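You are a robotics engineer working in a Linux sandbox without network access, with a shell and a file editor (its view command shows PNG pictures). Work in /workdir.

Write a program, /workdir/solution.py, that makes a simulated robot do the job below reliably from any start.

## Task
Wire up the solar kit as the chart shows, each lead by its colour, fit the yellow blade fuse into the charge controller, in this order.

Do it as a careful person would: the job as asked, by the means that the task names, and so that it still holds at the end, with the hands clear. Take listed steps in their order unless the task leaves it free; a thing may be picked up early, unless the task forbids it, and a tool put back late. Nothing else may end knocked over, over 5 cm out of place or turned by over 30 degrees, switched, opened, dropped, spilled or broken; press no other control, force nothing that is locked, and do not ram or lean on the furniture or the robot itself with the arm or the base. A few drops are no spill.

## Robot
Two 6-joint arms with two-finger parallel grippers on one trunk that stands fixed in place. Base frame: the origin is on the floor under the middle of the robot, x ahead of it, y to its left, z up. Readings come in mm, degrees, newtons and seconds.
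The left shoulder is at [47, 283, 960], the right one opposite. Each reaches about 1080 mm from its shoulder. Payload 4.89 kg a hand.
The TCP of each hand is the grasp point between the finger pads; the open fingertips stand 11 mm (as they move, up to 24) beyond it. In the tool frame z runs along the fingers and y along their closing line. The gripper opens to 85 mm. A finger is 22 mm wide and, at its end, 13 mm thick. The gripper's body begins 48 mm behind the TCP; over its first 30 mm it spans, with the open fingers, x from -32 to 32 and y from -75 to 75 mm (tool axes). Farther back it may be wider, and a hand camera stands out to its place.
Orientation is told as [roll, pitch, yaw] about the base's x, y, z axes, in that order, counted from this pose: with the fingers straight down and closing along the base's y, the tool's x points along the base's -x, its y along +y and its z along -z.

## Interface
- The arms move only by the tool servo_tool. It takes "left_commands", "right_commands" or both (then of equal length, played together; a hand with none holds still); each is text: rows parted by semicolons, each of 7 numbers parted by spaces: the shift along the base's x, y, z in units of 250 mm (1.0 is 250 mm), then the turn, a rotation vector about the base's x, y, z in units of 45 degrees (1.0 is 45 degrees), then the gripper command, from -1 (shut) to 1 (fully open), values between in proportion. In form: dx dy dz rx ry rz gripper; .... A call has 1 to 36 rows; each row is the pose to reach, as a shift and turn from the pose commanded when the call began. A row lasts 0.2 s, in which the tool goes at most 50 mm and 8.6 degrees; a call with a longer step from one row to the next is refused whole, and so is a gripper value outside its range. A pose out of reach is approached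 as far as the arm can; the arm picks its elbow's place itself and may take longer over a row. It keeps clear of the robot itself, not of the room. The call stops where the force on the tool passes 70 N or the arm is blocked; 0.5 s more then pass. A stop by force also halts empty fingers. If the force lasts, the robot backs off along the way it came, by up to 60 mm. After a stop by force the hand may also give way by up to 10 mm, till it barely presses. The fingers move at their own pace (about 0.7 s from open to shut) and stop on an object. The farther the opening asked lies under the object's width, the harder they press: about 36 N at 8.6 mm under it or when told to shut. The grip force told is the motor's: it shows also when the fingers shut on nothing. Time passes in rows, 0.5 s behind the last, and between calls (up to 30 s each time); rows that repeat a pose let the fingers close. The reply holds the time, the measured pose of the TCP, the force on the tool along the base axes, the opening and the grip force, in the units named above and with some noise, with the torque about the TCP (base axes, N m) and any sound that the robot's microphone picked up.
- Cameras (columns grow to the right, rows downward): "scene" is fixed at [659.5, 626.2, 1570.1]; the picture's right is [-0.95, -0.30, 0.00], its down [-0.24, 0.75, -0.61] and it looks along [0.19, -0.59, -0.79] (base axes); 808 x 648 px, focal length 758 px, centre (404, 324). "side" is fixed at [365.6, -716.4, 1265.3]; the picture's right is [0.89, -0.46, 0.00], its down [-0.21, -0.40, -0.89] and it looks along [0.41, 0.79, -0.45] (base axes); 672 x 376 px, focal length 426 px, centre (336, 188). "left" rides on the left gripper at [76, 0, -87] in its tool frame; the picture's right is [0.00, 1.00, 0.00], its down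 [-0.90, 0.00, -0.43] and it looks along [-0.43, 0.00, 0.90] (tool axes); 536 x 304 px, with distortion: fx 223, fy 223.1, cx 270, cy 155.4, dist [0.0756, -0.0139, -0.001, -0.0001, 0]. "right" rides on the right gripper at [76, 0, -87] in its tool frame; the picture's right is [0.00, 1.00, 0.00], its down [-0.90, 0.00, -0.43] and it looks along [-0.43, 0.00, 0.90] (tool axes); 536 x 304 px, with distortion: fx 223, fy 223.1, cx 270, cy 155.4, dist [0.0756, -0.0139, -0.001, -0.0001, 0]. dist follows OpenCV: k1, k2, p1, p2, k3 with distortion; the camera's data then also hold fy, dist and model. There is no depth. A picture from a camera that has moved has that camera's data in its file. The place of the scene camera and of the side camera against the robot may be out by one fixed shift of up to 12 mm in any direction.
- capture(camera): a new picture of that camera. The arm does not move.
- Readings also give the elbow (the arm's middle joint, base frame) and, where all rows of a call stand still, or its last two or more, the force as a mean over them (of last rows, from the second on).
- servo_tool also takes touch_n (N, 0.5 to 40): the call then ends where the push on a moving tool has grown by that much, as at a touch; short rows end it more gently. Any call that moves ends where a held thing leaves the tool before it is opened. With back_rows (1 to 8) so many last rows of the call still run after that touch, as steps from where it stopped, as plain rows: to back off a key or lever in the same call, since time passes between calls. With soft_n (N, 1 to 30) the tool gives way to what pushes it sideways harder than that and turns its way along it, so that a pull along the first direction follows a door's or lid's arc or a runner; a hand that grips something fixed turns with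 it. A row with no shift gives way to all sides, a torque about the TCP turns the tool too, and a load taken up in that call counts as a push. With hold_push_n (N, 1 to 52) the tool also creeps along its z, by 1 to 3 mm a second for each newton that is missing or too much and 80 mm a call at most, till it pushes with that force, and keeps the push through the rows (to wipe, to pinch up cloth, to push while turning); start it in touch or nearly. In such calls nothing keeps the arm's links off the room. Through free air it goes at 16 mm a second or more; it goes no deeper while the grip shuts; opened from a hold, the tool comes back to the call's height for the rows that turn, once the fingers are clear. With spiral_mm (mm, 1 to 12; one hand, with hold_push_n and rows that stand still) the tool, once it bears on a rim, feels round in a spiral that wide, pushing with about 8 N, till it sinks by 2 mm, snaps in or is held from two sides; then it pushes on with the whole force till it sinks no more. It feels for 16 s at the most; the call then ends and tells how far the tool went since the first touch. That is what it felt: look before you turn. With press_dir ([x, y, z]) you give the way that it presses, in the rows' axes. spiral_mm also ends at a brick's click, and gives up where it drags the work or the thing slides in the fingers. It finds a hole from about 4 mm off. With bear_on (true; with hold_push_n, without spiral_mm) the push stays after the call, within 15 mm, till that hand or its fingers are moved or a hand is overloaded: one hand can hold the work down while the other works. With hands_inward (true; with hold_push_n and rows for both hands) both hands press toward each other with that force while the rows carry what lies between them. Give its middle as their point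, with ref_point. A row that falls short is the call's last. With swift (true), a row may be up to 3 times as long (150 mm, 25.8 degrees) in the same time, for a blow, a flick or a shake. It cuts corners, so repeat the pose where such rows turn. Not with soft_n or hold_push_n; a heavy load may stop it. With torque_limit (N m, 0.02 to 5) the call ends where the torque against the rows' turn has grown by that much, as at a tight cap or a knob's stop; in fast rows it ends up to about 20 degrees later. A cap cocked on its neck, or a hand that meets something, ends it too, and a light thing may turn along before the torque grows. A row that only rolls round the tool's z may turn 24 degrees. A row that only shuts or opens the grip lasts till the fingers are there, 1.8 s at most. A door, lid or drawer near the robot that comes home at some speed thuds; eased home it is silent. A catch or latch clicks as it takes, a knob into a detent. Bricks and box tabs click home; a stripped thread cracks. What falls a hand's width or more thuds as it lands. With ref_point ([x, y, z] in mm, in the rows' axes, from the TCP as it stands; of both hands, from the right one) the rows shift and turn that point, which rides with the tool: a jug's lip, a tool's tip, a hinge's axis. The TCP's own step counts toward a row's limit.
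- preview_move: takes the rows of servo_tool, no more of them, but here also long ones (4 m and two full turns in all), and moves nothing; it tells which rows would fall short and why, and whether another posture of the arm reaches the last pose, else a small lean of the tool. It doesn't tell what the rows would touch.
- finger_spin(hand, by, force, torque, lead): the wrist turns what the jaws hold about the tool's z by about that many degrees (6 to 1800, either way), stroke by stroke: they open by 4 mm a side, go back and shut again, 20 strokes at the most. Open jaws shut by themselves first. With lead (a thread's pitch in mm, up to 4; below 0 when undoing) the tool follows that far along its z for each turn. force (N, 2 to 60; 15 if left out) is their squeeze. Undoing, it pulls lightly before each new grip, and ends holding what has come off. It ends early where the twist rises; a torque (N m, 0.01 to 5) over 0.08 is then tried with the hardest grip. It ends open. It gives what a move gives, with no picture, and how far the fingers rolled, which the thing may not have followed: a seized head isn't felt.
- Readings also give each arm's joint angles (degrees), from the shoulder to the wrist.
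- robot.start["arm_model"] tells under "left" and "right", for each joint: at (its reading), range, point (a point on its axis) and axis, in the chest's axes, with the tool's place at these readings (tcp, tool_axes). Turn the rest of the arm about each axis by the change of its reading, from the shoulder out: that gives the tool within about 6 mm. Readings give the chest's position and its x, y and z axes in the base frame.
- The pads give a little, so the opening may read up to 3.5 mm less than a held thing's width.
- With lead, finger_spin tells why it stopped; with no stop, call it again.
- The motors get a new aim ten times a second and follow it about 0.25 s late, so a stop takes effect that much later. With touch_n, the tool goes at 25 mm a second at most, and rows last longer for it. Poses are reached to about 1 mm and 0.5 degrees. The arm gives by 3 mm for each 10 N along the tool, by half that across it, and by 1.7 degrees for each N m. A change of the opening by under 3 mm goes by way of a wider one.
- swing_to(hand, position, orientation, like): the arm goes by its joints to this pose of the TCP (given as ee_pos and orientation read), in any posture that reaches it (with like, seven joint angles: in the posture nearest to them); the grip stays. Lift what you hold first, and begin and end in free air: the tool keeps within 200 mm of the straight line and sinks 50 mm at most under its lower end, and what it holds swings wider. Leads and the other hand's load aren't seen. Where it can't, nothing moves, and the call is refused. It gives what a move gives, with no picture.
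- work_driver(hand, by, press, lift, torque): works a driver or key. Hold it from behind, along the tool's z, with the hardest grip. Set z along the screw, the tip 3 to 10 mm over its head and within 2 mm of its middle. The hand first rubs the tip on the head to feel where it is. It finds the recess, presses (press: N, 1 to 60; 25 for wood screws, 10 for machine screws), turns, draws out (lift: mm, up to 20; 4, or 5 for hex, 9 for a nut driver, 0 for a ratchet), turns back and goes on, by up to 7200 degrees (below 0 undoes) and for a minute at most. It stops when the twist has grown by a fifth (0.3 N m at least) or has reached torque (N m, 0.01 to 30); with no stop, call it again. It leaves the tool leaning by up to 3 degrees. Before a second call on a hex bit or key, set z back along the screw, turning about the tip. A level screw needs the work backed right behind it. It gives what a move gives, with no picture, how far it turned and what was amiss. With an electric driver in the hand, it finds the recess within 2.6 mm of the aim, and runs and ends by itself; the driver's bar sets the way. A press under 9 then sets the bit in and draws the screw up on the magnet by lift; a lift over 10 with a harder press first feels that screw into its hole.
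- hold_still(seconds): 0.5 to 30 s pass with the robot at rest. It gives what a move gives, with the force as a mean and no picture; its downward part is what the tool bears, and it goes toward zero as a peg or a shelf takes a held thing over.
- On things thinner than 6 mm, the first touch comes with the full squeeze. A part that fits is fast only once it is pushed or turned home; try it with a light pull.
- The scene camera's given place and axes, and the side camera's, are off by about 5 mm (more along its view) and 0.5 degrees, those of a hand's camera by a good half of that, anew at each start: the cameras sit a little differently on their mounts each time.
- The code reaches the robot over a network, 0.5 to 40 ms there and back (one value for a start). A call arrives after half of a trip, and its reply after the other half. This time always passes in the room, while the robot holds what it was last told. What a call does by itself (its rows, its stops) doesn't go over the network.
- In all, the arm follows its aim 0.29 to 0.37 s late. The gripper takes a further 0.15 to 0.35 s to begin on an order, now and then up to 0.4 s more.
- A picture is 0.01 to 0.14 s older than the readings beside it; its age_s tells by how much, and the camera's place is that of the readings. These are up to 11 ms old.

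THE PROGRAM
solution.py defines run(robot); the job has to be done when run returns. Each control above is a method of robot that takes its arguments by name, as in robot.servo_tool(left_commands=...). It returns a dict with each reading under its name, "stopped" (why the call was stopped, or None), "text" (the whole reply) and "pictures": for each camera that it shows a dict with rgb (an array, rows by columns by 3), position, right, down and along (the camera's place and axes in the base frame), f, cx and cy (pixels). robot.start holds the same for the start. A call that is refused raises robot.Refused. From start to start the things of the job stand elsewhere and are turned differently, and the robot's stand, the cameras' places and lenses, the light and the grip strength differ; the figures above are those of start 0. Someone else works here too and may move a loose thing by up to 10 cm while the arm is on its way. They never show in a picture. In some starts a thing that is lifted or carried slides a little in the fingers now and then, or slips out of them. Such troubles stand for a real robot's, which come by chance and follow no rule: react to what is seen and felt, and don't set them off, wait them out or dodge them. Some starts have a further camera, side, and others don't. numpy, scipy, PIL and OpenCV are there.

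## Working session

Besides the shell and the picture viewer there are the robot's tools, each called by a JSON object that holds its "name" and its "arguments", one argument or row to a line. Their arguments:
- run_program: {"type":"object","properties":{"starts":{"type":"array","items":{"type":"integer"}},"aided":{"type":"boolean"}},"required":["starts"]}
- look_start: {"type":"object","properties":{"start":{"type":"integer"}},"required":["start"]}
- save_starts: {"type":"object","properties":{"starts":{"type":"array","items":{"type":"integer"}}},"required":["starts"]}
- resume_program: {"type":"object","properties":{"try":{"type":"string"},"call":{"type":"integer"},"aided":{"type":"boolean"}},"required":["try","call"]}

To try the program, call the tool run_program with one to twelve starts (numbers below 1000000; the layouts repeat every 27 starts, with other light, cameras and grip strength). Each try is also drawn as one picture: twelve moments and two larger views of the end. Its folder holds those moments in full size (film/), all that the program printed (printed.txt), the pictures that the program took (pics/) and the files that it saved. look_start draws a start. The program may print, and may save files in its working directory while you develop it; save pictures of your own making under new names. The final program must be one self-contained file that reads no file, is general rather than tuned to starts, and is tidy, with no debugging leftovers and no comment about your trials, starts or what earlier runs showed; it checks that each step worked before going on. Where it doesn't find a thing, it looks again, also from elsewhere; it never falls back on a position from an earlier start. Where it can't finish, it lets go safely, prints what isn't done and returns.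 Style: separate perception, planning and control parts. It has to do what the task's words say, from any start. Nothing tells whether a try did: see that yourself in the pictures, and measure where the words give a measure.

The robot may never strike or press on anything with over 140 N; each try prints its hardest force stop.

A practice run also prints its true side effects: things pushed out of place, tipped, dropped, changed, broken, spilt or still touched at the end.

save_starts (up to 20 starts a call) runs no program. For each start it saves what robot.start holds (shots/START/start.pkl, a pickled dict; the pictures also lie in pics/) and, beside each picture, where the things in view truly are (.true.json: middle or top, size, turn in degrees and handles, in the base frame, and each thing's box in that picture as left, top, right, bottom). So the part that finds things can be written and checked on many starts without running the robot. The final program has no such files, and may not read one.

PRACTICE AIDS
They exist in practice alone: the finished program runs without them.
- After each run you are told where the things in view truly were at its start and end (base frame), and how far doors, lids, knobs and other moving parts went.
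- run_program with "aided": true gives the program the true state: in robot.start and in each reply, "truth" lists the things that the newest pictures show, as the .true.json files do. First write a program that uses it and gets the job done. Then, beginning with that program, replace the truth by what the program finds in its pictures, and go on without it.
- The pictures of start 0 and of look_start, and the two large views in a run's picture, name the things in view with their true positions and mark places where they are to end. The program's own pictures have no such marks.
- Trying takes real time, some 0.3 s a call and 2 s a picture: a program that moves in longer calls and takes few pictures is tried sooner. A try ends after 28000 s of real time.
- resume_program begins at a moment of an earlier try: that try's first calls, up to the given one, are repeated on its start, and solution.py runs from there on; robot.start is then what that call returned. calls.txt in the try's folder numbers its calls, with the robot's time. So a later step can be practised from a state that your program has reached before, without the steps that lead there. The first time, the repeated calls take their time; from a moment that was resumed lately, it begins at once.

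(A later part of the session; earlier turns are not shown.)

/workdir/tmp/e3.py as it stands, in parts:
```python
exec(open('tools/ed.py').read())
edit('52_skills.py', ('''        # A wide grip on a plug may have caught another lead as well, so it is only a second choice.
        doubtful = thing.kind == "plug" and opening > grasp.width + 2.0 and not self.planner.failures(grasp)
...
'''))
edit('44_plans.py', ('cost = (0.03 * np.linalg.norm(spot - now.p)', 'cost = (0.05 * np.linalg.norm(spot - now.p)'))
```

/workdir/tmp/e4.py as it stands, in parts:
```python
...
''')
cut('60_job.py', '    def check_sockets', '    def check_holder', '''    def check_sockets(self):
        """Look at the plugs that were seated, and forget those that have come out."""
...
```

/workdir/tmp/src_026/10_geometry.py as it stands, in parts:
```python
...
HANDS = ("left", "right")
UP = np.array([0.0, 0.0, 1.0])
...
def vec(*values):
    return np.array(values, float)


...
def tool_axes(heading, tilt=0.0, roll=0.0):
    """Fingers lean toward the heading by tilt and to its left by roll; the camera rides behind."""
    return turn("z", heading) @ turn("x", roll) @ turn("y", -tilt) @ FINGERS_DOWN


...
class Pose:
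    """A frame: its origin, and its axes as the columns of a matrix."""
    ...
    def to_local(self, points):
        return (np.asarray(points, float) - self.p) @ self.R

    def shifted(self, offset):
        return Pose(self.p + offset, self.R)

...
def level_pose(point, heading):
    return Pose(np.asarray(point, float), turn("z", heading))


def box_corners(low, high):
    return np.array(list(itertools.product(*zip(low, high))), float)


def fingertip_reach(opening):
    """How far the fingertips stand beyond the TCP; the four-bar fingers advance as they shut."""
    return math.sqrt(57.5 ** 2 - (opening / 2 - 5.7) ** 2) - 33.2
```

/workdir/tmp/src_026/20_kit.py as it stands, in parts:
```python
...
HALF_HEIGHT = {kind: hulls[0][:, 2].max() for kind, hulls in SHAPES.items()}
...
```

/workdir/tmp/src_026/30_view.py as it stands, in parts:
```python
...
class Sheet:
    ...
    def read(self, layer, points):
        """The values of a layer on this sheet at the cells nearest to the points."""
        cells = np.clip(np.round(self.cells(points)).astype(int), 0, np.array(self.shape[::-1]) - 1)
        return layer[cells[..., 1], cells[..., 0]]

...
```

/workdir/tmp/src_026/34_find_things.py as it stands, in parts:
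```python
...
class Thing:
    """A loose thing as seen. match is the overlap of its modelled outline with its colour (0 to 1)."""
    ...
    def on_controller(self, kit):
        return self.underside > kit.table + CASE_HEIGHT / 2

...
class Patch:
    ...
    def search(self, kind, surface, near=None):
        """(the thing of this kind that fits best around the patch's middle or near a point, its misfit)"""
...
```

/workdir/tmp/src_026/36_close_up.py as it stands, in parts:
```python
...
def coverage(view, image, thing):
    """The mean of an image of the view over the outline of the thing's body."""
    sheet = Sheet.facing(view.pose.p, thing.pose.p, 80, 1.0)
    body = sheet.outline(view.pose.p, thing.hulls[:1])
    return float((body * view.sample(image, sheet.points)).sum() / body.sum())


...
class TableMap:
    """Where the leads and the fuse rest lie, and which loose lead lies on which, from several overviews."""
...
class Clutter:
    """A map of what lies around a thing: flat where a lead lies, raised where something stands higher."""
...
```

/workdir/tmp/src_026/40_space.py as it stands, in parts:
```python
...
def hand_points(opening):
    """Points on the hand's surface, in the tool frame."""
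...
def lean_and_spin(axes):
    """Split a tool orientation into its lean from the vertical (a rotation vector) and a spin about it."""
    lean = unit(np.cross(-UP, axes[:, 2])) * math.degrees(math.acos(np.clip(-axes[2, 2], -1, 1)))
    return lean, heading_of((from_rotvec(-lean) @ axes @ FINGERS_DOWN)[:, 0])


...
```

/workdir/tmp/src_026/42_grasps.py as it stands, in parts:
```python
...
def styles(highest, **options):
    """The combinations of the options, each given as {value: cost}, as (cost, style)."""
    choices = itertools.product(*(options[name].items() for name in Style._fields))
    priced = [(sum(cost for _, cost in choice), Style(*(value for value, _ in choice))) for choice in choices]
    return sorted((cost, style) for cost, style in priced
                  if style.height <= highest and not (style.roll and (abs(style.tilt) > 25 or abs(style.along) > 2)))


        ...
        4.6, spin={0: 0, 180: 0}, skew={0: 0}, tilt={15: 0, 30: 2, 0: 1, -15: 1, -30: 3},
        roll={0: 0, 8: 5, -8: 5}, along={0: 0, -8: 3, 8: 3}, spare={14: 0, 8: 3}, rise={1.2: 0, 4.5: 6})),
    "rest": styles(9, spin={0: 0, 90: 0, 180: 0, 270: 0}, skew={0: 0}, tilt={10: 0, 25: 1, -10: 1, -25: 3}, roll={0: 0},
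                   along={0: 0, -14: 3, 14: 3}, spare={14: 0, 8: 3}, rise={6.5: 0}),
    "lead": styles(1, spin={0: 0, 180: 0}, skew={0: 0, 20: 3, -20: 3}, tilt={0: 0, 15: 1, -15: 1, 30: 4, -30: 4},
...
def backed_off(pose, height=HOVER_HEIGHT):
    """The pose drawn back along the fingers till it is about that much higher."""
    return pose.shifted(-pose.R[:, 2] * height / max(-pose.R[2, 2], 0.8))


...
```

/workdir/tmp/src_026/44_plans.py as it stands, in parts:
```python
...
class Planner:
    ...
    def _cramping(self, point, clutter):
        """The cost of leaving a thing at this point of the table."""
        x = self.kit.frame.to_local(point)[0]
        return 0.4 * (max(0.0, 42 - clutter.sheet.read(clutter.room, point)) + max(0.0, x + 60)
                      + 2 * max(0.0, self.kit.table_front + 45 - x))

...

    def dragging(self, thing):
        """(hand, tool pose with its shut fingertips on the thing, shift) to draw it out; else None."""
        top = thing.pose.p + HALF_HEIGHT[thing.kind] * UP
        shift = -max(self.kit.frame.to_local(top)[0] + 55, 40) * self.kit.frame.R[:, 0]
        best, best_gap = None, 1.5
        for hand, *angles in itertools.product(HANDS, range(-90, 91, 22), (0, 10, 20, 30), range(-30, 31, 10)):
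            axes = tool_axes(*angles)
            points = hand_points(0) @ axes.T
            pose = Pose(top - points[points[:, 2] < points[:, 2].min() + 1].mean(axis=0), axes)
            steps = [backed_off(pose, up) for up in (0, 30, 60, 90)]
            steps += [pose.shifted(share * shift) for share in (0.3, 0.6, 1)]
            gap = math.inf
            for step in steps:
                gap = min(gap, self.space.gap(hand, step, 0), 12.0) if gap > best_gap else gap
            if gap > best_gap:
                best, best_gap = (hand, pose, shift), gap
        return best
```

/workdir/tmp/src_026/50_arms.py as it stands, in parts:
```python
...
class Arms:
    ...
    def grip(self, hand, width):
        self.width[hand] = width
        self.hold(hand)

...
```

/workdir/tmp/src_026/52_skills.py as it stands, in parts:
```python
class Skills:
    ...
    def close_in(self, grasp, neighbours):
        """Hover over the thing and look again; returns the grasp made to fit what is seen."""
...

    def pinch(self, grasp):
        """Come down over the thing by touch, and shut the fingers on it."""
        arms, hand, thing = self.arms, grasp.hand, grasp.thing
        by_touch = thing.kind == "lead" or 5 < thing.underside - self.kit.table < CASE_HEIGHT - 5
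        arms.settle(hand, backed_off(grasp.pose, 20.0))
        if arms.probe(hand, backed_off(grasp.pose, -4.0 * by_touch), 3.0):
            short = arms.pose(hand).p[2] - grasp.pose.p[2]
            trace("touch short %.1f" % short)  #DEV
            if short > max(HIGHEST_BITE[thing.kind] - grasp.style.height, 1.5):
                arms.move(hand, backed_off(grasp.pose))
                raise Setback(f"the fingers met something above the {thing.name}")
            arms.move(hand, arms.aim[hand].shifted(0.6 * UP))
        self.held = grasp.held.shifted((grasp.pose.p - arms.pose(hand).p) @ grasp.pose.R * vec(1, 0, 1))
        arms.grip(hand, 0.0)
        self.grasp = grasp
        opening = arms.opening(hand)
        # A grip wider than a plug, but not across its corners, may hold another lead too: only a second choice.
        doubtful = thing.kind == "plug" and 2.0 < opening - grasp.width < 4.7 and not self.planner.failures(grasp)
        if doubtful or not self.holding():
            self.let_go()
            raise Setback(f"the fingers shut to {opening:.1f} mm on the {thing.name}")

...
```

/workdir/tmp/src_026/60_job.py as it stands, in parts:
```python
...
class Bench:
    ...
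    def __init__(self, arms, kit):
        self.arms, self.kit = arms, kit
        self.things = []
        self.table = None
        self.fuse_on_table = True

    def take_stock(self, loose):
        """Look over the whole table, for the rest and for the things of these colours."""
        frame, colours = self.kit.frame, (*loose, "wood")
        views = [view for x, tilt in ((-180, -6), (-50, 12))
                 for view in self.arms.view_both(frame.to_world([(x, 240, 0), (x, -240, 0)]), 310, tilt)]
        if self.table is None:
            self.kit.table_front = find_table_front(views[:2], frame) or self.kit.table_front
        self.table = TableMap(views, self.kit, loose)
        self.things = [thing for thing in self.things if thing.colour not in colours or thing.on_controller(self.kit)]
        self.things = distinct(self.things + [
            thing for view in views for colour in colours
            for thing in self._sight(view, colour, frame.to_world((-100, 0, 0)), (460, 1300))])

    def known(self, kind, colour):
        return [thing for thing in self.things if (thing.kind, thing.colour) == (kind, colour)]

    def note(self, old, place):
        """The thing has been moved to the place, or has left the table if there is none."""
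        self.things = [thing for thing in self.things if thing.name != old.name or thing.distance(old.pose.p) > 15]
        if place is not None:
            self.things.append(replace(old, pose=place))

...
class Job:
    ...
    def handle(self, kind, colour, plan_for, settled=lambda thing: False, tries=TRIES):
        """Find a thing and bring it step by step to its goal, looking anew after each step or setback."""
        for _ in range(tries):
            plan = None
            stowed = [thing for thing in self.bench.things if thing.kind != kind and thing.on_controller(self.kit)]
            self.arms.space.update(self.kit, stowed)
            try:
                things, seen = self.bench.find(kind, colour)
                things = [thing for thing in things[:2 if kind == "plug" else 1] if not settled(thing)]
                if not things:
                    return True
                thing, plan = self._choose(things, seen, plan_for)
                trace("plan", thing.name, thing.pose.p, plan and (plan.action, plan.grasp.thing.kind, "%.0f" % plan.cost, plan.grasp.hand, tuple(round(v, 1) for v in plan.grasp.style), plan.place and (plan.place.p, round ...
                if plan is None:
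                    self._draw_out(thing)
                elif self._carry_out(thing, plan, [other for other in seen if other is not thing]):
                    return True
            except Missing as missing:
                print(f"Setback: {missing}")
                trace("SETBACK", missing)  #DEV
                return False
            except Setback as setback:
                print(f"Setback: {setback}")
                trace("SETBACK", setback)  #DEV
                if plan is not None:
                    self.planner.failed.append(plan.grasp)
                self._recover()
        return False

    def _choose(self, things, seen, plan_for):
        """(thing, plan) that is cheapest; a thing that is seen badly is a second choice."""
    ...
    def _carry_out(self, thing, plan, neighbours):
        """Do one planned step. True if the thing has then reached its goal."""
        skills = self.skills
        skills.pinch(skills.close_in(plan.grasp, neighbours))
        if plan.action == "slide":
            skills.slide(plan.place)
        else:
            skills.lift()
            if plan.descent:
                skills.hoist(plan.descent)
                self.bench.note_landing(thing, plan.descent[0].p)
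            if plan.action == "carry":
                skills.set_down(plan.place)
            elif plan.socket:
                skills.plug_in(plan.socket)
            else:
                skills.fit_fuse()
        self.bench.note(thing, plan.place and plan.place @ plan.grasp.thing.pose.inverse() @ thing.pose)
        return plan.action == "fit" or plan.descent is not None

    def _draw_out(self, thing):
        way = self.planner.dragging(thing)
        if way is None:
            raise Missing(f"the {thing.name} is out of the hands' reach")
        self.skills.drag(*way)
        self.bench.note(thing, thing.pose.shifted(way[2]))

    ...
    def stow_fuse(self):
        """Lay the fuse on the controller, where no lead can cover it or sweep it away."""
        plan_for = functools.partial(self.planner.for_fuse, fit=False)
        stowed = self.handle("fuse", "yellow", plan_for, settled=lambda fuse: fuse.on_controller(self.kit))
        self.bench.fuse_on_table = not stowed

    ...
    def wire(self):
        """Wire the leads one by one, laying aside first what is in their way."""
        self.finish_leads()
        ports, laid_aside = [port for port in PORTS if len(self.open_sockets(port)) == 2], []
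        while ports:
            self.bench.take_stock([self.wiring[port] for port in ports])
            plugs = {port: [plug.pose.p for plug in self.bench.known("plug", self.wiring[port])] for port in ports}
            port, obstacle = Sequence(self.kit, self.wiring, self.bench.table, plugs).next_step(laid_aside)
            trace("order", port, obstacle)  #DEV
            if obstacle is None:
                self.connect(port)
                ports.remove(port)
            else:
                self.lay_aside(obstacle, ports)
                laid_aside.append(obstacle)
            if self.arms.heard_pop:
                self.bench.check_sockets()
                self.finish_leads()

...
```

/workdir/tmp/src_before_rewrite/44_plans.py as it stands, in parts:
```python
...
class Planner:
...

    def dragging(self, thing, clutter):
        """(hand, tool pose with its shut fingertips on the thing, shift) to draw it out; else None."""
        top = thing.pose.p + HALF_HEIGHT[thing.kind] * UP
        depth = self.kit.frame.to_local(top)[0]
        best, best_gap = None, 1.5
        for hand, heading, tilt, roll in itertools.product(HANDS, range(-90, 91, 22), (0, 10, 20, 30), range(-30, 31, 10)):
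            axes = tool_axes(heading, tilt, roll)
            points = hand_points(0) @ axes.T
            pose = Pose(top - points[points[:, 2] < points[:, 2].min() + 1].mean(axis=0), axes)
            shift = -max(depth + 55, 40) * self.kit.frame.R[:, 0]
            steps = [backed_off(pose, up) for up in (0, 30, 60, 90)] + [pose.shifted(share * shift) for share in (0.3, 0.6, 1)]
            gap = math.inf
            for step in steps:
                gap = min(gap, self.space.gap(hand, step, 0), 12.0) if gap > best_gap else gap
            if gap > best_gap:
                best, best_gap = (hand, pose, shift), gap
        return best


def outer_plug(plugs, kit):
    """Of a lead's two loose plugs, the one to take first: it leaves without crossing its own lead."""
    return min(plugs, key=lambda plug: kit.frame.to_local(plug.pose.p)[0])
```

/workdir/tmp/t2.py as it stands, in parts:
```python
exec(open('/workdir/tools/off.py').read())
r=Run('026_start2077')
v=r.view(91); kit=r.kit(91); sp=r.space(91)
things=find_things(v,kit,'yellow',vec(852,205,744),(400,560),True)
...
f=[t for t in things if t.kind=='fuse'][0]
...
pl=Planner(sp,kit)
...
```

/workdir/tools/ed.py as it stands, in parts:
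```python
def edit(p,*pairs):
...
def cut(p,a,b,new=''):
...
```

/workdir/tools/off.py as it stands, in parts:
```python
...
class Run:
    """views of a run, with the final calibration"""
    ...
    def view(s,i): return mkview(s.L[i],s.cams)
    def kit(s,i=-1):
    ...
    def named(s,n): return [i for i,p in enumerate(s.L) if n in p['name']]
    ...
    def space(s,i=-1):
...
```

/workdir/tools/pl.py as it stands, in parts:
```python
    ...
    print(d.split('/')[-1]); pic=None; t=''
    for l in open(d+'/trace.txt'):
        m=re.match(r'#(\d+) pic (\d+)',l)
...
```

View /workdir/tmp/a.png

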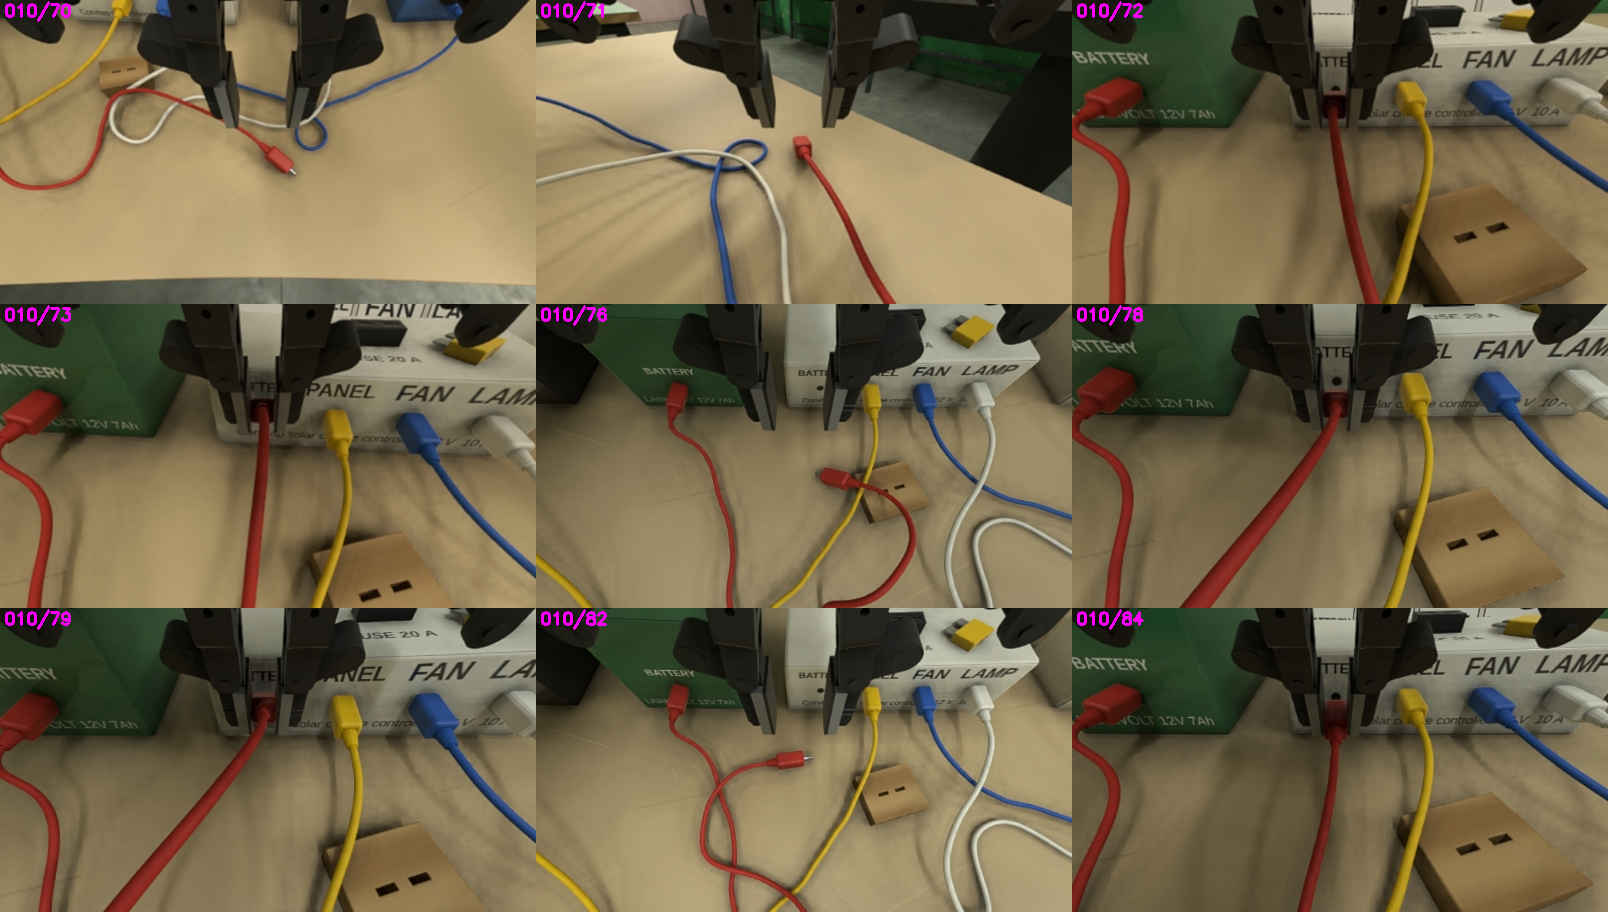

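```bash
cd /workdir && cat > tmp/e.py <<'E'
exec(open('/workdir/tools/ed.py').read())
edit('42_grasps.py',
("""        roll={0: 0, 8: 5, -8: 5}, along={0: 0, -8: 3, 8: 3}, spare={14: 0, 8: 3}, rise={1.2: 0, 4.5: 6})),""",
 """        roll={0: 0, 3: 5, -3: 5}, along={0: 0, -8: 3, 8: 3}, spare={14: 0, 8: 3}, rise={1.2: 0, 4.5: 6})),"""),
("""    "rest": styles(9, spin={0: 0, 90: 0, 180: 0, 270: 0}, skew={0: 0}, tilt={10: 0, 25: 1, -10: 1, -25: 3}, roll={0: 0},
                   along={0: 0, -14: 3, 14: 3}, spare={14: 0, 8: 3}, rise={6.5: 0}),""",
"""    "rest": styles(9, spin={0: 0, 90: 0, 180: 0, 270: 0}, skew={0: 0}, tilt={10: 0, 25: 1, -10: 1, -25: 3},
                   roll={0: 0}, along={0: 0, -14: 3, 14: 3}, spare={14: 0, 8: 3}, rise={6.5: 0}),"""))
cut('44_plans.py','    def dragging(self, thing):',None,'''    def dragging(self, thing, clutter):
        """(hand, tool pose with its shut fingertips on the thing, shift) to draw it out; else None."""
        frame, top = self.kit.frame, thing.pose.p + HALF_HEIGHT[thing.kind] * UP
        x = frame.to_local(top)[0]
        shifts = [frame.R @ vec(-max(x + 60, 40), aside, 0) for aside in ((0, 35, -35) if x < -15 else (0,))]
        shifts.sort(key=lambda shift: self._cramping(top + shift, clutter))
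        rims = [thing.pose.R @ (side * thing.size * 0.4) for side in (*np.eye(3)[:2], *-np.eye(3)[:2])]
        for offset, shift in itertools.product([np.zeros(3), *rims], shifts):
            way = self._pressing(top + offset, shift)
            if way is not None:
                return *way, shift
        return None

    def _pressing(self, point, shift):
        """(hand, tool pose) with the most room to set the shut fingertips on the point and shift them; else None."""
        best, best_gap = None, 1.5
        for tilt, hand, heading, roll in itertools.product(range(0, 51, 10), HANDS, range(-90, 91, 22),
                                                           range(-30, 31, 10)):
            axes = tool_axes(heading, tilt, roll)
            points = hand_points(0) @ axes.T
            pose = Pose(point - points[points[:, 2] < points[:, 2].min() + 1].mean(axis=0), axes)
            steps = [backed_off(pose, up) for up in (0, 30, 60, 90)]
            steps += [pose.shifted(share * shift) for share in (0.3, 0.6, 1)]
            gap = math.inf
            for step in steps:
                gap = min(gap, self.space.gap(hand, step, 0), 8.0) if gap > best_gap else gap
            if gap > best_gap:
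                best, best_gap = (hand, pose), gap
        return best
''')
edit('60_job.py',
("""                    self._draw_out(thing)
                elif self._carry_out(thing, plan, [other for other in seen if other is not thing]):""",
"""                    self._draw_out(thing, neighbours)
                elif self._carry_out(thing, plan, neighbours):"""),
("""                thing, plan = self._choose(things, seen, plan_for)
""","""                thing, plan = self._choose(things, seen, plan_for)
                neighbours = [other for other in seen if other is not thing]
"""),
("""    def _draw_out(self, thing):
        way = self.planner.dragging(thing)""","""    def _draw_out(self, thing, neighbours):
        way = self.planner.dragging(thing, Clutter(thing, self.kit, neighbours))"""),
("""        skills.pinch(skills.close_in(plan.grasp, neighbours))""",
"""        skills.pinch(skills.close_in(plan.grasp, neighbours), gently=thing.kind == "fuse" and plan.action != "fit")"""))
edit('52_skills.py',
('''    def pinch(self, grasp):
        """Come down over the thing by touch, and shut the fingers on it."""''',
'''    def pinch(self, grasp, gently):
        """Come down over the thing by touch, and shut the fingers on it; a hard squeeze can flick a flat thing away."""'''),
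("""        arms.grip(hand, 0.0)
        self.grasp = grasp""","""        arms.grip(hand, grasp.width - 5.5 if gently else 0.0)
        self.grasp = grasp"""))
E
python3 tmp/e.py; sed -n 1,60p src/34_find_things.py; sed -n 125,160p src/36_close_up.py
cat >> tmp/t2.py <<'E'
t0=time.time(); w=pl.dragging(f,cl); print(time.time()-t0, w and (w[0],w[1].p,lean_and_spin(w[1].R),w[2]))
for p,h in (((865,215,744.2),0),((868,215,744.2),90),((860,50,744.2),0),((868,25,744.2),90),((868,0,744.2),90),((866,-50,744.2),45),((850,25,744.2),20),((900,135,744.2),20),((930,135,744.2),20)):
    g=replace(f,pose=level_pose(vec(*p),h)); t0=time.time(); w=pl.dragging(g,cl); print(p,h,'%.1f'%(time.time()-t0), w and (w[0],w[1].p,lean_and_spin(w[1].R),w[2]))
E
python3 tmp/t2.py | tail -11
```

```text
# --- The loose things -----------------------------------------------------------------

@dataclass
class Thing:
    """A loose thing as seen. match is the overlap of its modelled outline with its colour (0 to 1)."""
    kind: str
    colour: str
    pose: Pose
    match: float = 1.0
    trust: float = 1.0      # grows as the view is nearer, steeper and less obstructed
    view: View = None

    @property
    def name(self):
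        return "fuse rest" if self.kind == "rest" else f"{self.colour} {self.kind}"

    @property
    def hulls(self):
        return [self.pose.to_world(hull) for hull in SHAPES[self.kind]]

    @property
    def size(self):
        return np.ptp(SHAPES[self.kind][0], axis=0)

    @property
    def extent(self):
        """Points of the thing's outline in its own frame, with what sticks out of it."""
        return np.vstack([box_corners(-self.size / 2, self.size / 2), *METAL_PARTS[self.kind]])

    @property
    def underside(self):
        return self.pose.p[2] - HALF_HEIGHT[self.kind]

    def on_controller(self, kit):
        return self.underside > kit.table + CASE_HEIGHT / 2

    @property
    def merit(self):
        return (self.match - 0.6) * min(self.trust, 1.0)

    def distance(self, point):
        return float(np.linalg.norm((self.pose.p - point)[:2]))


def hidden_pixels(view, kit, colour, distance):
    """Pixels that tell nothing of a thing of this colour that lies at this distance."""
    hidden = view.fingers | (view.depth_to(kit.frame, grown(kit.plug_boxes(), 2.0)) < distance)
    devices = view.depth_to(kit.frame, grown(kit.device_boxes(), 2.0))
    if colour in ("red", "yellow"):
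        return hidden | (devices < distance - 12)
    return hidden | np.isfinite(devices)


def descend(cost, start, steps):
    """A local minimum of cost near start; steps are the sizes of the first moves."""
    simplex = np.vstack([start, start + np.diag(steps)])
    result = minimize(cost, start, method="Nelder-Mead",
                      options={"initial_simplex": simplex, "xatol": 0.15, "fatol": 0.5, "maxfev": 50 * len(start)})
        self.flat = cv2.morphologyEx(flat, cv2.MORPH_OPEN, np.ones((2, 2), np.uint8))
        covering = self.flat * cv2.erode(body, disc(7))
        self.raised = np.max([cv2.morphologyEx(self.flat, cv2.MORPH_OPEN, disc(11)),
                              outline([other.hulls[0] for other in neighbours]),
                              self.flat * cv2.dilate(covering, disc(41)) * (covering.sum() > 6)], axis=0)
        unknown = view.sample(~view.fingers, sheet.points) < 0.5
        self.room = np.minimum(cv2.distanceTransform(1 - self.flat, cv2.DIST_L2, 5), np.where(unknown, 22, 60))
        self._wired = [masks[colour] for colour in set(kit.seated.values()) - {thing.colour}]

    def beyond_wired_lead(self, point):
        """Whether a wired lead lies between the thing and the point."""
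        line = np.linspace(self.thing.pose.p, point, 300)
        return any(self.sheet.read(mask, line).any() for mask in self._wired)

    def _follow_lead(self, masks):
        """Stretches of the plug's own lead, 8 mm apart, from its tail as far as the lead can be told."""
        plug = self.thing
        ridge = cv2.GaussianBlur(masks[plug.colour].astype(np.float32), (0, 0), 1.5)
        covered = np.max([masks[colour] for colour in COLOURS if colour != plug.colour], axis=0)
        evidence = np.maximum(ridge, 0.35 * cv2.dilate(covered, disc(3)))
        point, heading, stretches = plug.pose.to_world((-24, 0, 0)), plug.pose.heading, []
        point = on_level(plug.view.pose.p, point, self.sheet.centre[2])
        for _ in range(16):
            def support(bend):
                line = point - np.outer(np.arange(3, 17, 2), heading_vector(heading + bend))
                return self.sheet.read(evidence, line).mean() - 0.002 * abs(bend)

            bend = max(range(-40, 41, 4), key=support)
            if support(bend) < 0.3:
                break
            heading += bend
            point = point - 8 * heading_vector(heading)
            stretches.append(Thing("lead", plug.colour, level_pose(vec(*point[:2], plug.underside + 2.0), heading)))
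        return stretches
10 left Style(spin=270, skew=0, tilt=15, roll=0, along=-7, spare=12, rise=3.8247872735967623) [ 1.8  1.6  1.7 11.4 24.4] 8.0
4.812522649765015 ('left', array([835. , 197.4, 776.8]), (array([-20.5, -23.8,   0. ]), -21.314177386704326), array([-40., -35.,   0.]))
(865, 215, 744.2) 0 3.4 None
(868, 215, 744.2) 90 3.1 None
(860, 50, 744.2) 0 7.8 ('left', array([851.6,  50. , 776. ]), (array([  0., -30.,   0.]), -89.99999999999999), array([-40.,  -0.,   0.]))
(868, 25, 744.2) 90 3.6 None
(868, 0, 744.2) 90 2.3 ('left', array([849.4,   0.2, 774.2]), (array([ -1.4, -40. ,   0. ]), -1.9999999999999996), array([-48.,  -0.,   0.]))
(866, -50, 744.2) 45 2.3 ('left', array([850.5, -49.9, 776. ]), (array([ -9.7, -39.9,   0. ]), 1.647737285893545), array([-46.,  -0.,   0.]))
(850, 25, 744.2) 20 10.8 ('left', array([853.6, 146.2, 777.2]), (array([ 50.2, -25.3,   0. ]), 100.2440257113338), array([-40.,  -0.,   0.]))
(900, 135, 744.2) 20 2.6 ('left', array([891.8, 139.2, 777.3]), (array([  8.4, -30.3,   0. ]), 88.68582261329568), array([-80.,  -0.,   0.]))
(930, 135, 744.2) 20 4.2 None
```

```bash
cd /workdir && cat > tmp/e.py <<'E'
exec(open('/workdir/tools/ed.py').read())
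edit('44_plans.py',
("""            points = hand_points(0) @ axes.T
            pose = Pose(point - points[points[:, 2] < points[:, 2].min() + 1].mean(axis=0), axes)""",
"""            tips = box_corners((-11, -13, fingertip_reach(0)), (11, 13, fingertip_reach(0))) @ axes.T
            pose = Pose(point - tips[tips[:, 2] < tips[:, 2].min() + 1].mean(axis=0), axes)"""),
("gap = min(gap, self.space.gap(hand, step, 0), 8.0) if gap > best_gap else gap","gap = min(gap, self.space.gap(hand, step, 0, 7.0), 8.0) if gap > best_gap else gap"))
E
python3 tmp/e.py; python3 tmp/t2.py | tail -10
cat > tmp/t3.py <<'E'
exec(open('/workdir/tools/off.py').read())
import re
def trace(*a): pass
for name in sorted(glob.glob('/workdir/runs/02[3-6]*')):
    name=name.split('/')[-1]
    try: r=Run(name)
    except Exception as e: continue
    m=None
    for l in open(r.dir+'/trace.txt'):
        m=re.search(r"sight.*yellow fuse', array\(\[ *([\d.]+) *, *([-\d.]+) *, *(8[01][\d.]+) *\]\), (-?\d+)",l)
        if m: break
    if not m: print(name,'none'); continue
    fuse=Thing('fuse','yellow',level_pose(vec(*map(float,m.groups()[:3])),float(m[4])))
    I=r.named('take_stock')[4:]; out=[]
    for k in range(0,len(I)-3,4):
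        vs=[r.view(i) for i in I[k:k+4]]; kit=r.kit(I[k])
        out.append(' '.join('%.1f/%.1f'%(coverage(v,v.layers['grey'],fuse),coverage(v,v.layers['yellow'],fuse)) for v in vs))
    print(name,fuse.pose.p,' | '.join(out).replace('0.','.'))
E
python3 tmp/t3.py
```

```text
5.5647361278533936 ('left', array([829. , 195.6, 774.5]), (array([ -9.1, -49.9,   0. ]), 2.672358849397449), array([-40., -35.,   0.]))
(865, 215, 744.2) 0 3.8 None
(868, 215, 744.2) 90 2.9 None
(860, 50, 744.2) 0 0.8 ('left', array([848.7,  50.4, 772.6]), (array([ -1.7, -50. ,   0. ]), -2.0), array([-40.,  -0.,   0.]))
(868, 25, 744.2) 90 4.4 None
(868, 0, 744.2) 90 2.7 ('left', array([845.1,   0.4, 772.6]), (array([ -1.7, -50. ,   0. ]), -2.0), array([-48.,  -0.,   0.]))
(866, -50, 744.2) 45 2.6 ('left', array([850.5, -49.9, 776. ]), (array([ -9.7, -39.9,   0. ]), 1.647737285893545), array([-46.,  -0.,   0.]))
(850, 25, 744.2) 20 12.4 None
(900, 135, 744.2) 20 2.8 ('left', array([882.2, 136.4, 775.9]), (array([ -1.2, -56.2,   0. ]), -38.2440257113338), array([-80.,  -0.,   0.]))
(930, 135, 744.2) 20 3.3 None
024_start2018 [910.1  56.5 810.2] 1.0/.0 1.0/.0 .0/.8 .0/.8 | .1/.7 1.0/.0 .0/.8 .0/.8 | .1/.7 1.0/.0 .0/.8 .0/.8 | .2/.7 1.0/.0 .0/.8 .0/.8 | .1/.7 1.0/.0 .0/.8 .0/.8
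024_start2030 [912.4  57.8 810.2] .9/.0 1.0/.0 .0/.8 .0/.8 | .0/.8 1.0/.0 .0/.8 .0/.8 | .0/.8 1.0/.0 .0/.8 .0/.8 | .0/.8 1.0/.0 .0/.8 .0/.8 | .0/.8 1.0/.0 .0/.8 .0/.8
024_start2065 [910. 158. 810.] .0/.8 .8/.0 .0/.8 .1/.7 | .0/.8 .7/.1 .0/.8 .1/.7 | .0/.8 .6/.2 .0/.8 .1/.7 | .0/.8 .6/.2 .0/.8 .1/.7
024_start2086 [910.3 -40.2 810.3] .3/.4 1.0/.0 .0/.7 .0/.8 | .1/.7 1.0/.0 .0/.7 .0/.8 | .1/.7 1.0/.0 .0/.7 .0/.8 | .1/.7 1.0/.0 .0/.7 .0/.8 | .1/.6 1.0/.0 .0/.7 .0/.8
025_start2008 [912.2  57.2 810. ] 1.0/.0 .6/.0 .0/.8 .1/.8 | 1.0/.0 .5/.1 .0/.8 .1/.8 | .1/.7 .5/.2 .0/.8 .1/.8 | .2/.6 .5/.1 .0/.8 .1/.8 | .1/.7 .6/.1 .0/.8 .1/.8
025_start2016 [912.5   5.2 810. ] .2/.6 1.0/.0 .0/.8 .0/.8 | .2/.6 1.0/.0 .0/.8 .0/.8 | .2/.6 1.0/.0 .0/.8 .0/.8 | .2/.6 1.0/.0 .0/.8 .0/.7
025_start2020 [910.4 106.1 809.9] .0/.8 .5/.2 .0/.8 .1/.7 | .0/.8 .6/.1 .0/.8 .1/.8 | .0/.8 .6/.1 .0/.8 .1/.8 | .0/.8 .8/.0 .0/.8 .0/.8 | .0/.8 .9/.0 .0/.8 .1/.7
025_start2052 [909.7 108.  810. ] 1.0/.0 1.0/.0 1.0/.0 1.0/.0 | 1.0/.0 1.0/.0 1.0/.0 1.0/.0 | 1.0/.0 1.0/.0 1.0/.0 1.0/.0 | 1.0/.0 1.0/.0 1.0/.0 1.0/.0 | 1.0/.0 1.0/.0 1.0/.0 1.0/.0
025_start2068 [912.5 -58.9 810. ] .8/.0 1.0/.0 .0/.8 .0/.8 | .7/.1 1.0/.0 .0/.8 .0/.8 | 1.0/.0 .9/.0 .8/.1 .9/.1 | 1.0/.0 .9/.0 .8/.1 .9/.1
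025_start2075 [910.9 106.7 809.8] .8/.1 .9/.0 .0/.8 .0/.8 | .0/.8 1.0/.0 .0/.8 .0/.8 | .0/.8 .9/.0 .0/.8 .0/.8 | .0/.8 1.0/.0 .0/.8 .0/.8 | .0/.8 1.0/.0 .0/.8 .0/.8
026_start2010 [912.2 -58.9 810.1] 1.0/.0 .8/.1 .0/.8 .0/.8 | 1.0/.0 .0/.8 .0/.8 .0/.8 | 1.0/.0 .0/.8 .0/.8 .0/.8 | 1.0/.0 .0/.8 .0/.8 .0/.8 | 1.0/.0 .0/.8 .0/.8 .0/.8
026_start2015 [912.8 -54.9 810.1] .7/.0 .8/.1 .1/.7 .0/.8 | .5/.1 .8/.1 .1/.7 .0/.8 | .7/.0 .9/.0 .0/.7 .0/.8 | .5/.0 .0/.8 .0/.7 .0/.8 | .4/.0 .0/.8 .0/.7 .0/.8
026_start2029 [910.3   5.1 810.4] .0/.8 1.0/.0 .0/.8 .1/.8 | .0/.8 1.0/.0 .0/.8 .1/.8 | .0/.8 .9/.0 .0/.8 .1/.8 | .0/.8 1.0/.0 .0/.8 .1/.8 | .0/.8 1.0/.0 .0/.8 .1/.8
026_start2071 [910.4 257.9 809.8] .0/.8 1.0/.0 .0/.8 .1/.8 | .0/.8 1.0/.0 .0/.8 .0/.8 | .0/.8 1.0/.0 .0/.8 .1/.8 | .0/.8 1.0/.0 .0/.8 .1/.8 | .0/.8 1.0/.0 .0/.8 .1/.8 | .0/.8 .9/.0 .0/.8 .1/.8
026_start2077 [911.7  54.9 809.9] .3/.5 .9/.0 .0/.8 .1/.7 | 1.0/.0 1.0/.0 1.0/.0 1.0/.0 | 1.0/.0 1.0/.0 1.0/.0 1.0/.0 | 1.0/.0 1.0/.0 1.0/.0 1.0/.0 | 1.0/.0 1.0/.0 1.0/.0 1.0/.0 | 1.0/.0 1.0/.0 1.0/.0 1.0/.0
026_start2087 [912.4 -60.2 810.2] .8/.0 .7/.2 .0/.8 .1/.8 | .6/.0 .8/.1 .0/.8 .1/.8 | .6/.0 .0/.8 .0/.8 .1/.8 | .7/.0 .0/.8 .0/.8 .1/.8 | .7/.0 .0/.8 .0/.8 .1/.8
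```

```bash
cd /workdir && cat > tmp/e.py <<'E'
exec(open('/workdir/tools/ed.py').read())
edit('60_job.py',
("""        self.things = []
        self.table = None
""","""        self.things, self.overviews = [], []
        self.table = None
"""),
("""        self.table = TableMap(views, self.kit, loose)
""","""        self.table, self.overviews = TableMap(views, self.kit, loose), views
"""),
("""    def note(self, old, place):""",'''    def stowed_fuse_has_moved(self):
        """Whether none of the latest overviews shows the fuse where it was laid on the controller."""
        return any(all(coverage(view, view.layers[fuse.colour], fuse) < 0.45 for view in self.overviews)
                   for fuse in self.known("fuse", "yellow") if fuse.on_controller(self.kit))

    def note(self, old, place):'''),
("""            self.bench.take_stock([self.wiring[port] for port in ports])
""","""            self.bench.take_stock([self.wiring[port] for port in ports])
            if self.bench.stowed_fuse_has_moved():
                trace("SETBACK stowed fuse has moved")  #DEV
                self.stow_fuse()
"""))
edit('52_skills.py',('''"""Come down over the thing by touch, and shut the fingers on it; a hard squeeze can flick a flat thing away."""''',
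'''"""Come down over the thing by touch, and shut the fingers on it. A hard squeeze can flick a flat thing off."""'''))
E
python3 tmp/e.py; python3 tools/build.py dev; python3 tools/pl.py 025_start2068 | cut -c1-150; cat > tmp/t1.py <<'E'
exec(open('/workdir/tools/off.py').read())
r=Run(sys.argv[1])
last=None
for i in range(20,len(r.L)):
    t=[np.array(t['centre']) for t in r.L[i]['truth'] or [] if 'fuse' in t['name'] and 'rest' not in t['name'] and 'holder' not in t['name']]
    if t and (last is None or np.linalg.norm(t[0]-last)>2): print(i,t); last=t[0]
E
python3 tmp/t1.py 025_start2068; sed -n 60,215p src/34_find_things.py
```

```text
2527 lines
025_start2068
#49 t132 p24  plan yellow fuse [895 -149 744] None 
#56 t158 p25  plan yellow fuse [828 -150 744] (carry, fuse, 13, right, (0, 0, 15, 0, 0, 14, 1), (([909, -57, 810 ]), 40)) 
#75 t193 p31  order panel None 
#79 t219 p32  plan yellow plug [620 14 746] (fit, plug, 0, left, (0, 0, 25, 0, -2, 14, 1), (controller, panel), ([705, 495, 1404])) 
#99 t332 p35  plan yellow plug [702 450 746] (fit, plug, 0, left, (0, 0, 25, 0, -2, 14, 1), (panel, panel)) 
#120 t378 p41  order fan None 
#124 t403 p42  plan blue plug [820 -43 746] (fit, plug, 0, right, (0, 0, 25, 0, -2, 14, 1), (controller, fan), ([704, -494, 1404])) 
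#144 t516 p45  plan blue plug [700 -445 746] (fit, plug, 0, right, (0, 0, 25, 0, -2, 14, 1), (fan, fan)) 
#166 t564 p51  order battery None 
#169 t582 p52  plan red plug [766 -104 746] (fit, plug, 1, right, (0, 0, 25, 0, -2, 14, 1), (battery, battery), ([779, -239, 1404])) 
#189 t683 p55  plan red plug [756 -217 746] (fit, plug, 0, right, (0, 0, 25, 0, -2, 14, 1), (controller, battery)) 
#211 t735 p61  order lamp None 
#215 t751 p62  plan white plug [715 -22 746] (fit, plug, 0, right, (0, 0, 25, 0, -2, 14, 1), (controller, lamp), ([689, -539, 1404])) 
#235 t867 p65  plan white plug [695 -494 746] (fit, plug, 0, right, (0, 0, 25, 0, -2, 14, 1), (lamp, lamp)) 
#270 t955 p75  plan yellow fuse [940 -71 810 ] (fit, fuse, 4, right, (180, 0, -55, 0, -4, 12, 0)) 
20 [array([ 899., -149.,  744.])]
25 [array([ 832., -149.,  744.])]
27 [array([914., -55., 810.])]
42 [array([942., -67., 810.])]
77 [array([926.,   0., 842.])]
78 [array([925.,   0., 823.])]
                      options={"initial_simplex": simplex, "xatol": 0.15, "fatol": 0.5, "maxfev": 50 * len(start)})
    return result.x, result.fun


class Patch:
    """The surroundings of a point in one view, to which outlines of things of one colour are fitted."""

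    def __init__(self, view, kit, colour, centre):
        self.view, self.colour, self.eye = view, colour, view.pose.p
        distance = float(np.linalg.norm(centre - self.eye))
        self.sheet = Sheet.facing(self.eye, centre, 120, max(0.8, distance / 240))
        self.own = self.sample(view.layers[colour])
        self.known = 1 - view.sample(hidden_pixels(view, kit, colour, distance), self.sheet.points, 1.0)
        self.weight = self.known * (1 - 0.9 * self.sample(view.other_leads(colour)))
        coloured = self.own * self.known * (colour != "white")
        self.no_metal = cv2.blur(np.maximum(self.sample(view.bare), coloured), (3, 3))
        self.leave_out([])

    def sample(self, image):
        return self.view.sample(image, self.sheet.points)

    def outline(self, hulls):
        return self.sheet.outline(self.eye, hulls)

    def leave_out(self, neighbours):
        """From now on, the colour that these things explain counts for nothing."""
        self.taken = self.outline([hull for thing in neighbours for hull in thing.hulls])
        self.costs = self.weight * (1 - 2 * self.own) * (1 - self.taken) + 0.1 * self.taken

    def misfit(self, thing):
        """Falls as the outline covers more of the colour and less of anything else; in mm squared."""
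        misfit = float((self.costs * self.outline(thing.hulls)).sum()) * self.sheet.pitch ** 2
        if thing.kind == "plug":
            barrel = self.sheet.cells_seen(self.eye, thing.pose.to_world([(x, 0, 1) for x in (18, 20, 22)]))
            misfit += 70 * ndimage.map_coordinates(self.no_metal, barrel.T[::-1], order=1).mean()
        return misfit

    def settle(self, thing):
        """(the thing moved and turned on its surface to where it fits best, its misfit)"""
        def placed(values):
            return replace(thing, pose=level_pose((*values[:2], thing.pose.p[2]), values[2]))

        values, misfit = descend(lambda v: self.misfit(placed(v)), vec(*thing.pose.p[:2], thing.pose.heading),
                                 vec(2, 2, 8))
        return placed(values), misfit

    def search(self, kind, surface, near=None):
        """(the thing of this kind that fits best around the patch's middle or near a point, its misfit)"""
        height = surface + HALF_HEIGHT[kind]
        middle = on_level(self.eye, self.sheet.centre, height)
        around, reach = (middle, 28) if near is None else (near, 10)
        around = self.sheet.at(self.sheet.cells_seen(self.eye, around[None]))
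        far = np.linalg.norm(self.sheet.points - around, axis=2) > reach
        starts = []
        for heading in range(0, 360 if kind == "plug" else 180, 15):
            thing = Thing(kind, self.colour, level_pose(middle, heading), view=self.view)
            scores = cv2.filter2D(self.costs, -1, self.outline(thing.hulls), borderType=cv2.BORDER_CONSTANT)
            cell = np.unravel_index(np.where(far, np.inf, scores).argmin(), scores.shape)
            starts.append(replace(thing, pose=level_pose(on_level(self.eye, self.sheet.points[cell], height), heading)))
        starts.sort(key=self.misfit)
        rival = next(other for other in starts if abs(wrap(other.pose.heading - starts[0].pose.heading)) > 40)
        return min(self.settle(starts[0]), self.settle(rival), key=lambda fit: fit[1])

    def judged(self, thing):
        """The thing with its match and its trust."""
        outline = self.outline(thing.hulls)
        bulky = cv2.morphologyEx(self.own, cv2.MORPH_OPEN, disc(7 / self.sheet.pitch))
        ring = cv2.dilate(outline, disc(9 / self.sheet.pitch)) * (1 - outline) * self.weight * (1 - self.taken)
        seen = (outline * self.weight).sum()
        match = (outline * self.weight * self.own).sum() / max(seen + (ring * bulky).sum(), 1e-6)
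        sight = thing.pose.p - self.eye
        trust = (seen / max(outline.sum(), 1e-6)) ** 2 * -unit(sight)[2] * 300 / np.linalg.norm(sight)
        return replace(thing, match=float(match), trust=float(trust))

    def blade_evidence(self, fuse):
        """How clearly two stripes stand out from their surroundings on the side of the fuse that its x points to."""
        view = self.view
        strip = Sheet(fuse.pose.to_world((16, 0, 0)), fuse.pose.R[:, 1], fuse.pose.R[:, 0], (32, 8), 0.5)
        hidden = np.maximum(strip.outline(self.eye, fuse.hulls), view.sample(view.fingers, strip.points, 1.0))
        hidden = np.maximum(hidden, view.sample(view.other_leads("white"), strip.points))
        weight = 1 - cv2.dilate(hidden, disc(3))
        image = np.dstack([view.sample(channel, strip.points) for channel in (view.bright, view.warm, view.cool)])
        profile = (image * weight[..., None]).sum(axis=0) / (weight.sum(axis=0)[:, None] + 1e-3)
        steps = np.abs(profile[4:] - profile[:-4]).sum(axis=1) * np.minimum(weight[:, 4:], weight[:, :-4]).mean(axis=0)
        return min(half.mean() for half in np.array_split(np.minimum(steps, 0.2), 2))

    def explain(self, kinds, surface):
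        """Fit things of these kinds in turn, each to the colour left over; returns (things, their total misfit)."""
        things, total = [], 0.0
        for kind in kinds:
            self.leave_out(things)
            thing, misfit = self.search(kind, surface)
            if misfit > -0.35 * thing.size[0] * thing.size[1]:
                break
            things.append(thing)
            total += misfit
        for index, thing in enumerate(things):
            self.leave_out(things[:index] + things[index + 1:])
            if len(things) > 1:
                fits = self.settle(thing), self.search(thing.kind, surface, thing.pose.p)
                thing = min(fits, key=lambda fit: fit[1])[0]
            if thing.kind == "fuse":
                flipped = replace(thing, pose=level_pose(thing.pose.p, thing.pose.heading + 180))
                thing = max(thing, flipped, key=self.blade_evidence)
            things[index] = self.judged(thing)
        return things, total


def find_things(view, kit, colour, centre, size, fuse_too=False):
    """The things of this colour on the table, within a rectangle along and across the kit's x."""
    sheet = Sheet(vec(*centre[:2], kit.table + 7.0), kit.frame.R[:, 0], kit.frame.R[:, 1], size, 1.25)
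    sight = sheet.points - view.pose.p
    distance = np.linalg.norm(sight, axis=2)
    devices = view.depth_to(kit.frame, grown(kit.device_boxes(), 2.0))
    searched = (distance < 560) & (-sight[..., 2] > 0.42 * distance)
    searched &= view.sample(np.minimum(devices, 1e4), sheet.points) > distance - 12
    searched &= cv2.blur(view.sample(view.bare, sheet.points), (49, 49)) > 0.08
    searched &= kit.on_table(sheet.points, -4.0)
    known = ~hidden_pixels(view, kit, colour, 0.0) & np.isinf(view.depth_to(kit.frame, grown(kit.plug_boxes(), 3.0)))
    mask = ((view.sample(view.layers[colour] * known, sheet.points) > 0.5) & searched).astype(np.uint8)
    covered = view.sample(view.other_leads(colour), sheet.points) > 0.3
    mask |= cv2.morphologyEx(mask, cv2.MORPH_CLOSE, disc(11)) & (covered | (colour == "wood"))
    readings = [("rest",)] if colour == "wood" else [("plug", "plug"), ("fuse", "plug")][:1 + fuse_too]
    bulk = cv2.GaussianBlur(cv2.distanceTransform(mask, cv2.DIST_L2, 5) * sheet.pitch, (0, 0), 3.0)
    things = []
    for _ in range(6):
        cell = np.unravel_index(bulk.argmax(), bulk.shape)
        if bulk[cell] < (9.0 if colour == "wood" else 2.5):
            break
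        spot = sheet.points[cell]
        patch = Patch(view, kit, colour, spot)
        found = min((patch.explain(kinds, kit.table) for kinds in readings), key=lambda reading: reading[1])[0]
        things += [thing for thing in found if thing.match > 0.7]
        for point in [spot] + [thing.pose.p for thing in found if thing.distance(spot) < 24]:
            cv2.circle(bulk, np.round(sheet.cells(point)).astype(int), 45 if colour == "wood" else 13, 0, -1)
    return distinct(things)


def find_on_controller(view, kit):
    """The fuse, in a list, if it lies on the controller's top."""
    sheet = Sheet(kit.frame.to_world((60, 0, CASE_HEIGHT + 7)), kit.frame.R[:, 0], kit.frame.R[:, 1], (120, 220), 1.25)
    bulk = cv2.blur(view.sample(view.layers["yellow"] * ~view.fingers, sheet.points), (13, 13))
    cell = np.unravel_index(bulk.argmax(), bulk.shape)
    if bulk[cell] < 0.6:
        return []
    found = Patch(view, kit, "yellow", sheet.points[cell]).explain(("fuse",), kit.table + CASE_HEIGHT)[0]
    return [fuse for fuse in found if fuse.match > 0.66]


def distinct(things):
    """Of sightings of one and the same thing, keep the best."""
    kept = []
    for thing in sorted(things, key=lambda thing: -thing.merit):
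        if all(other.colour != thing.colour or other.distance(thing.pose.p) > 12 for other in kept):
            kept.append(thing)
    return kept
```

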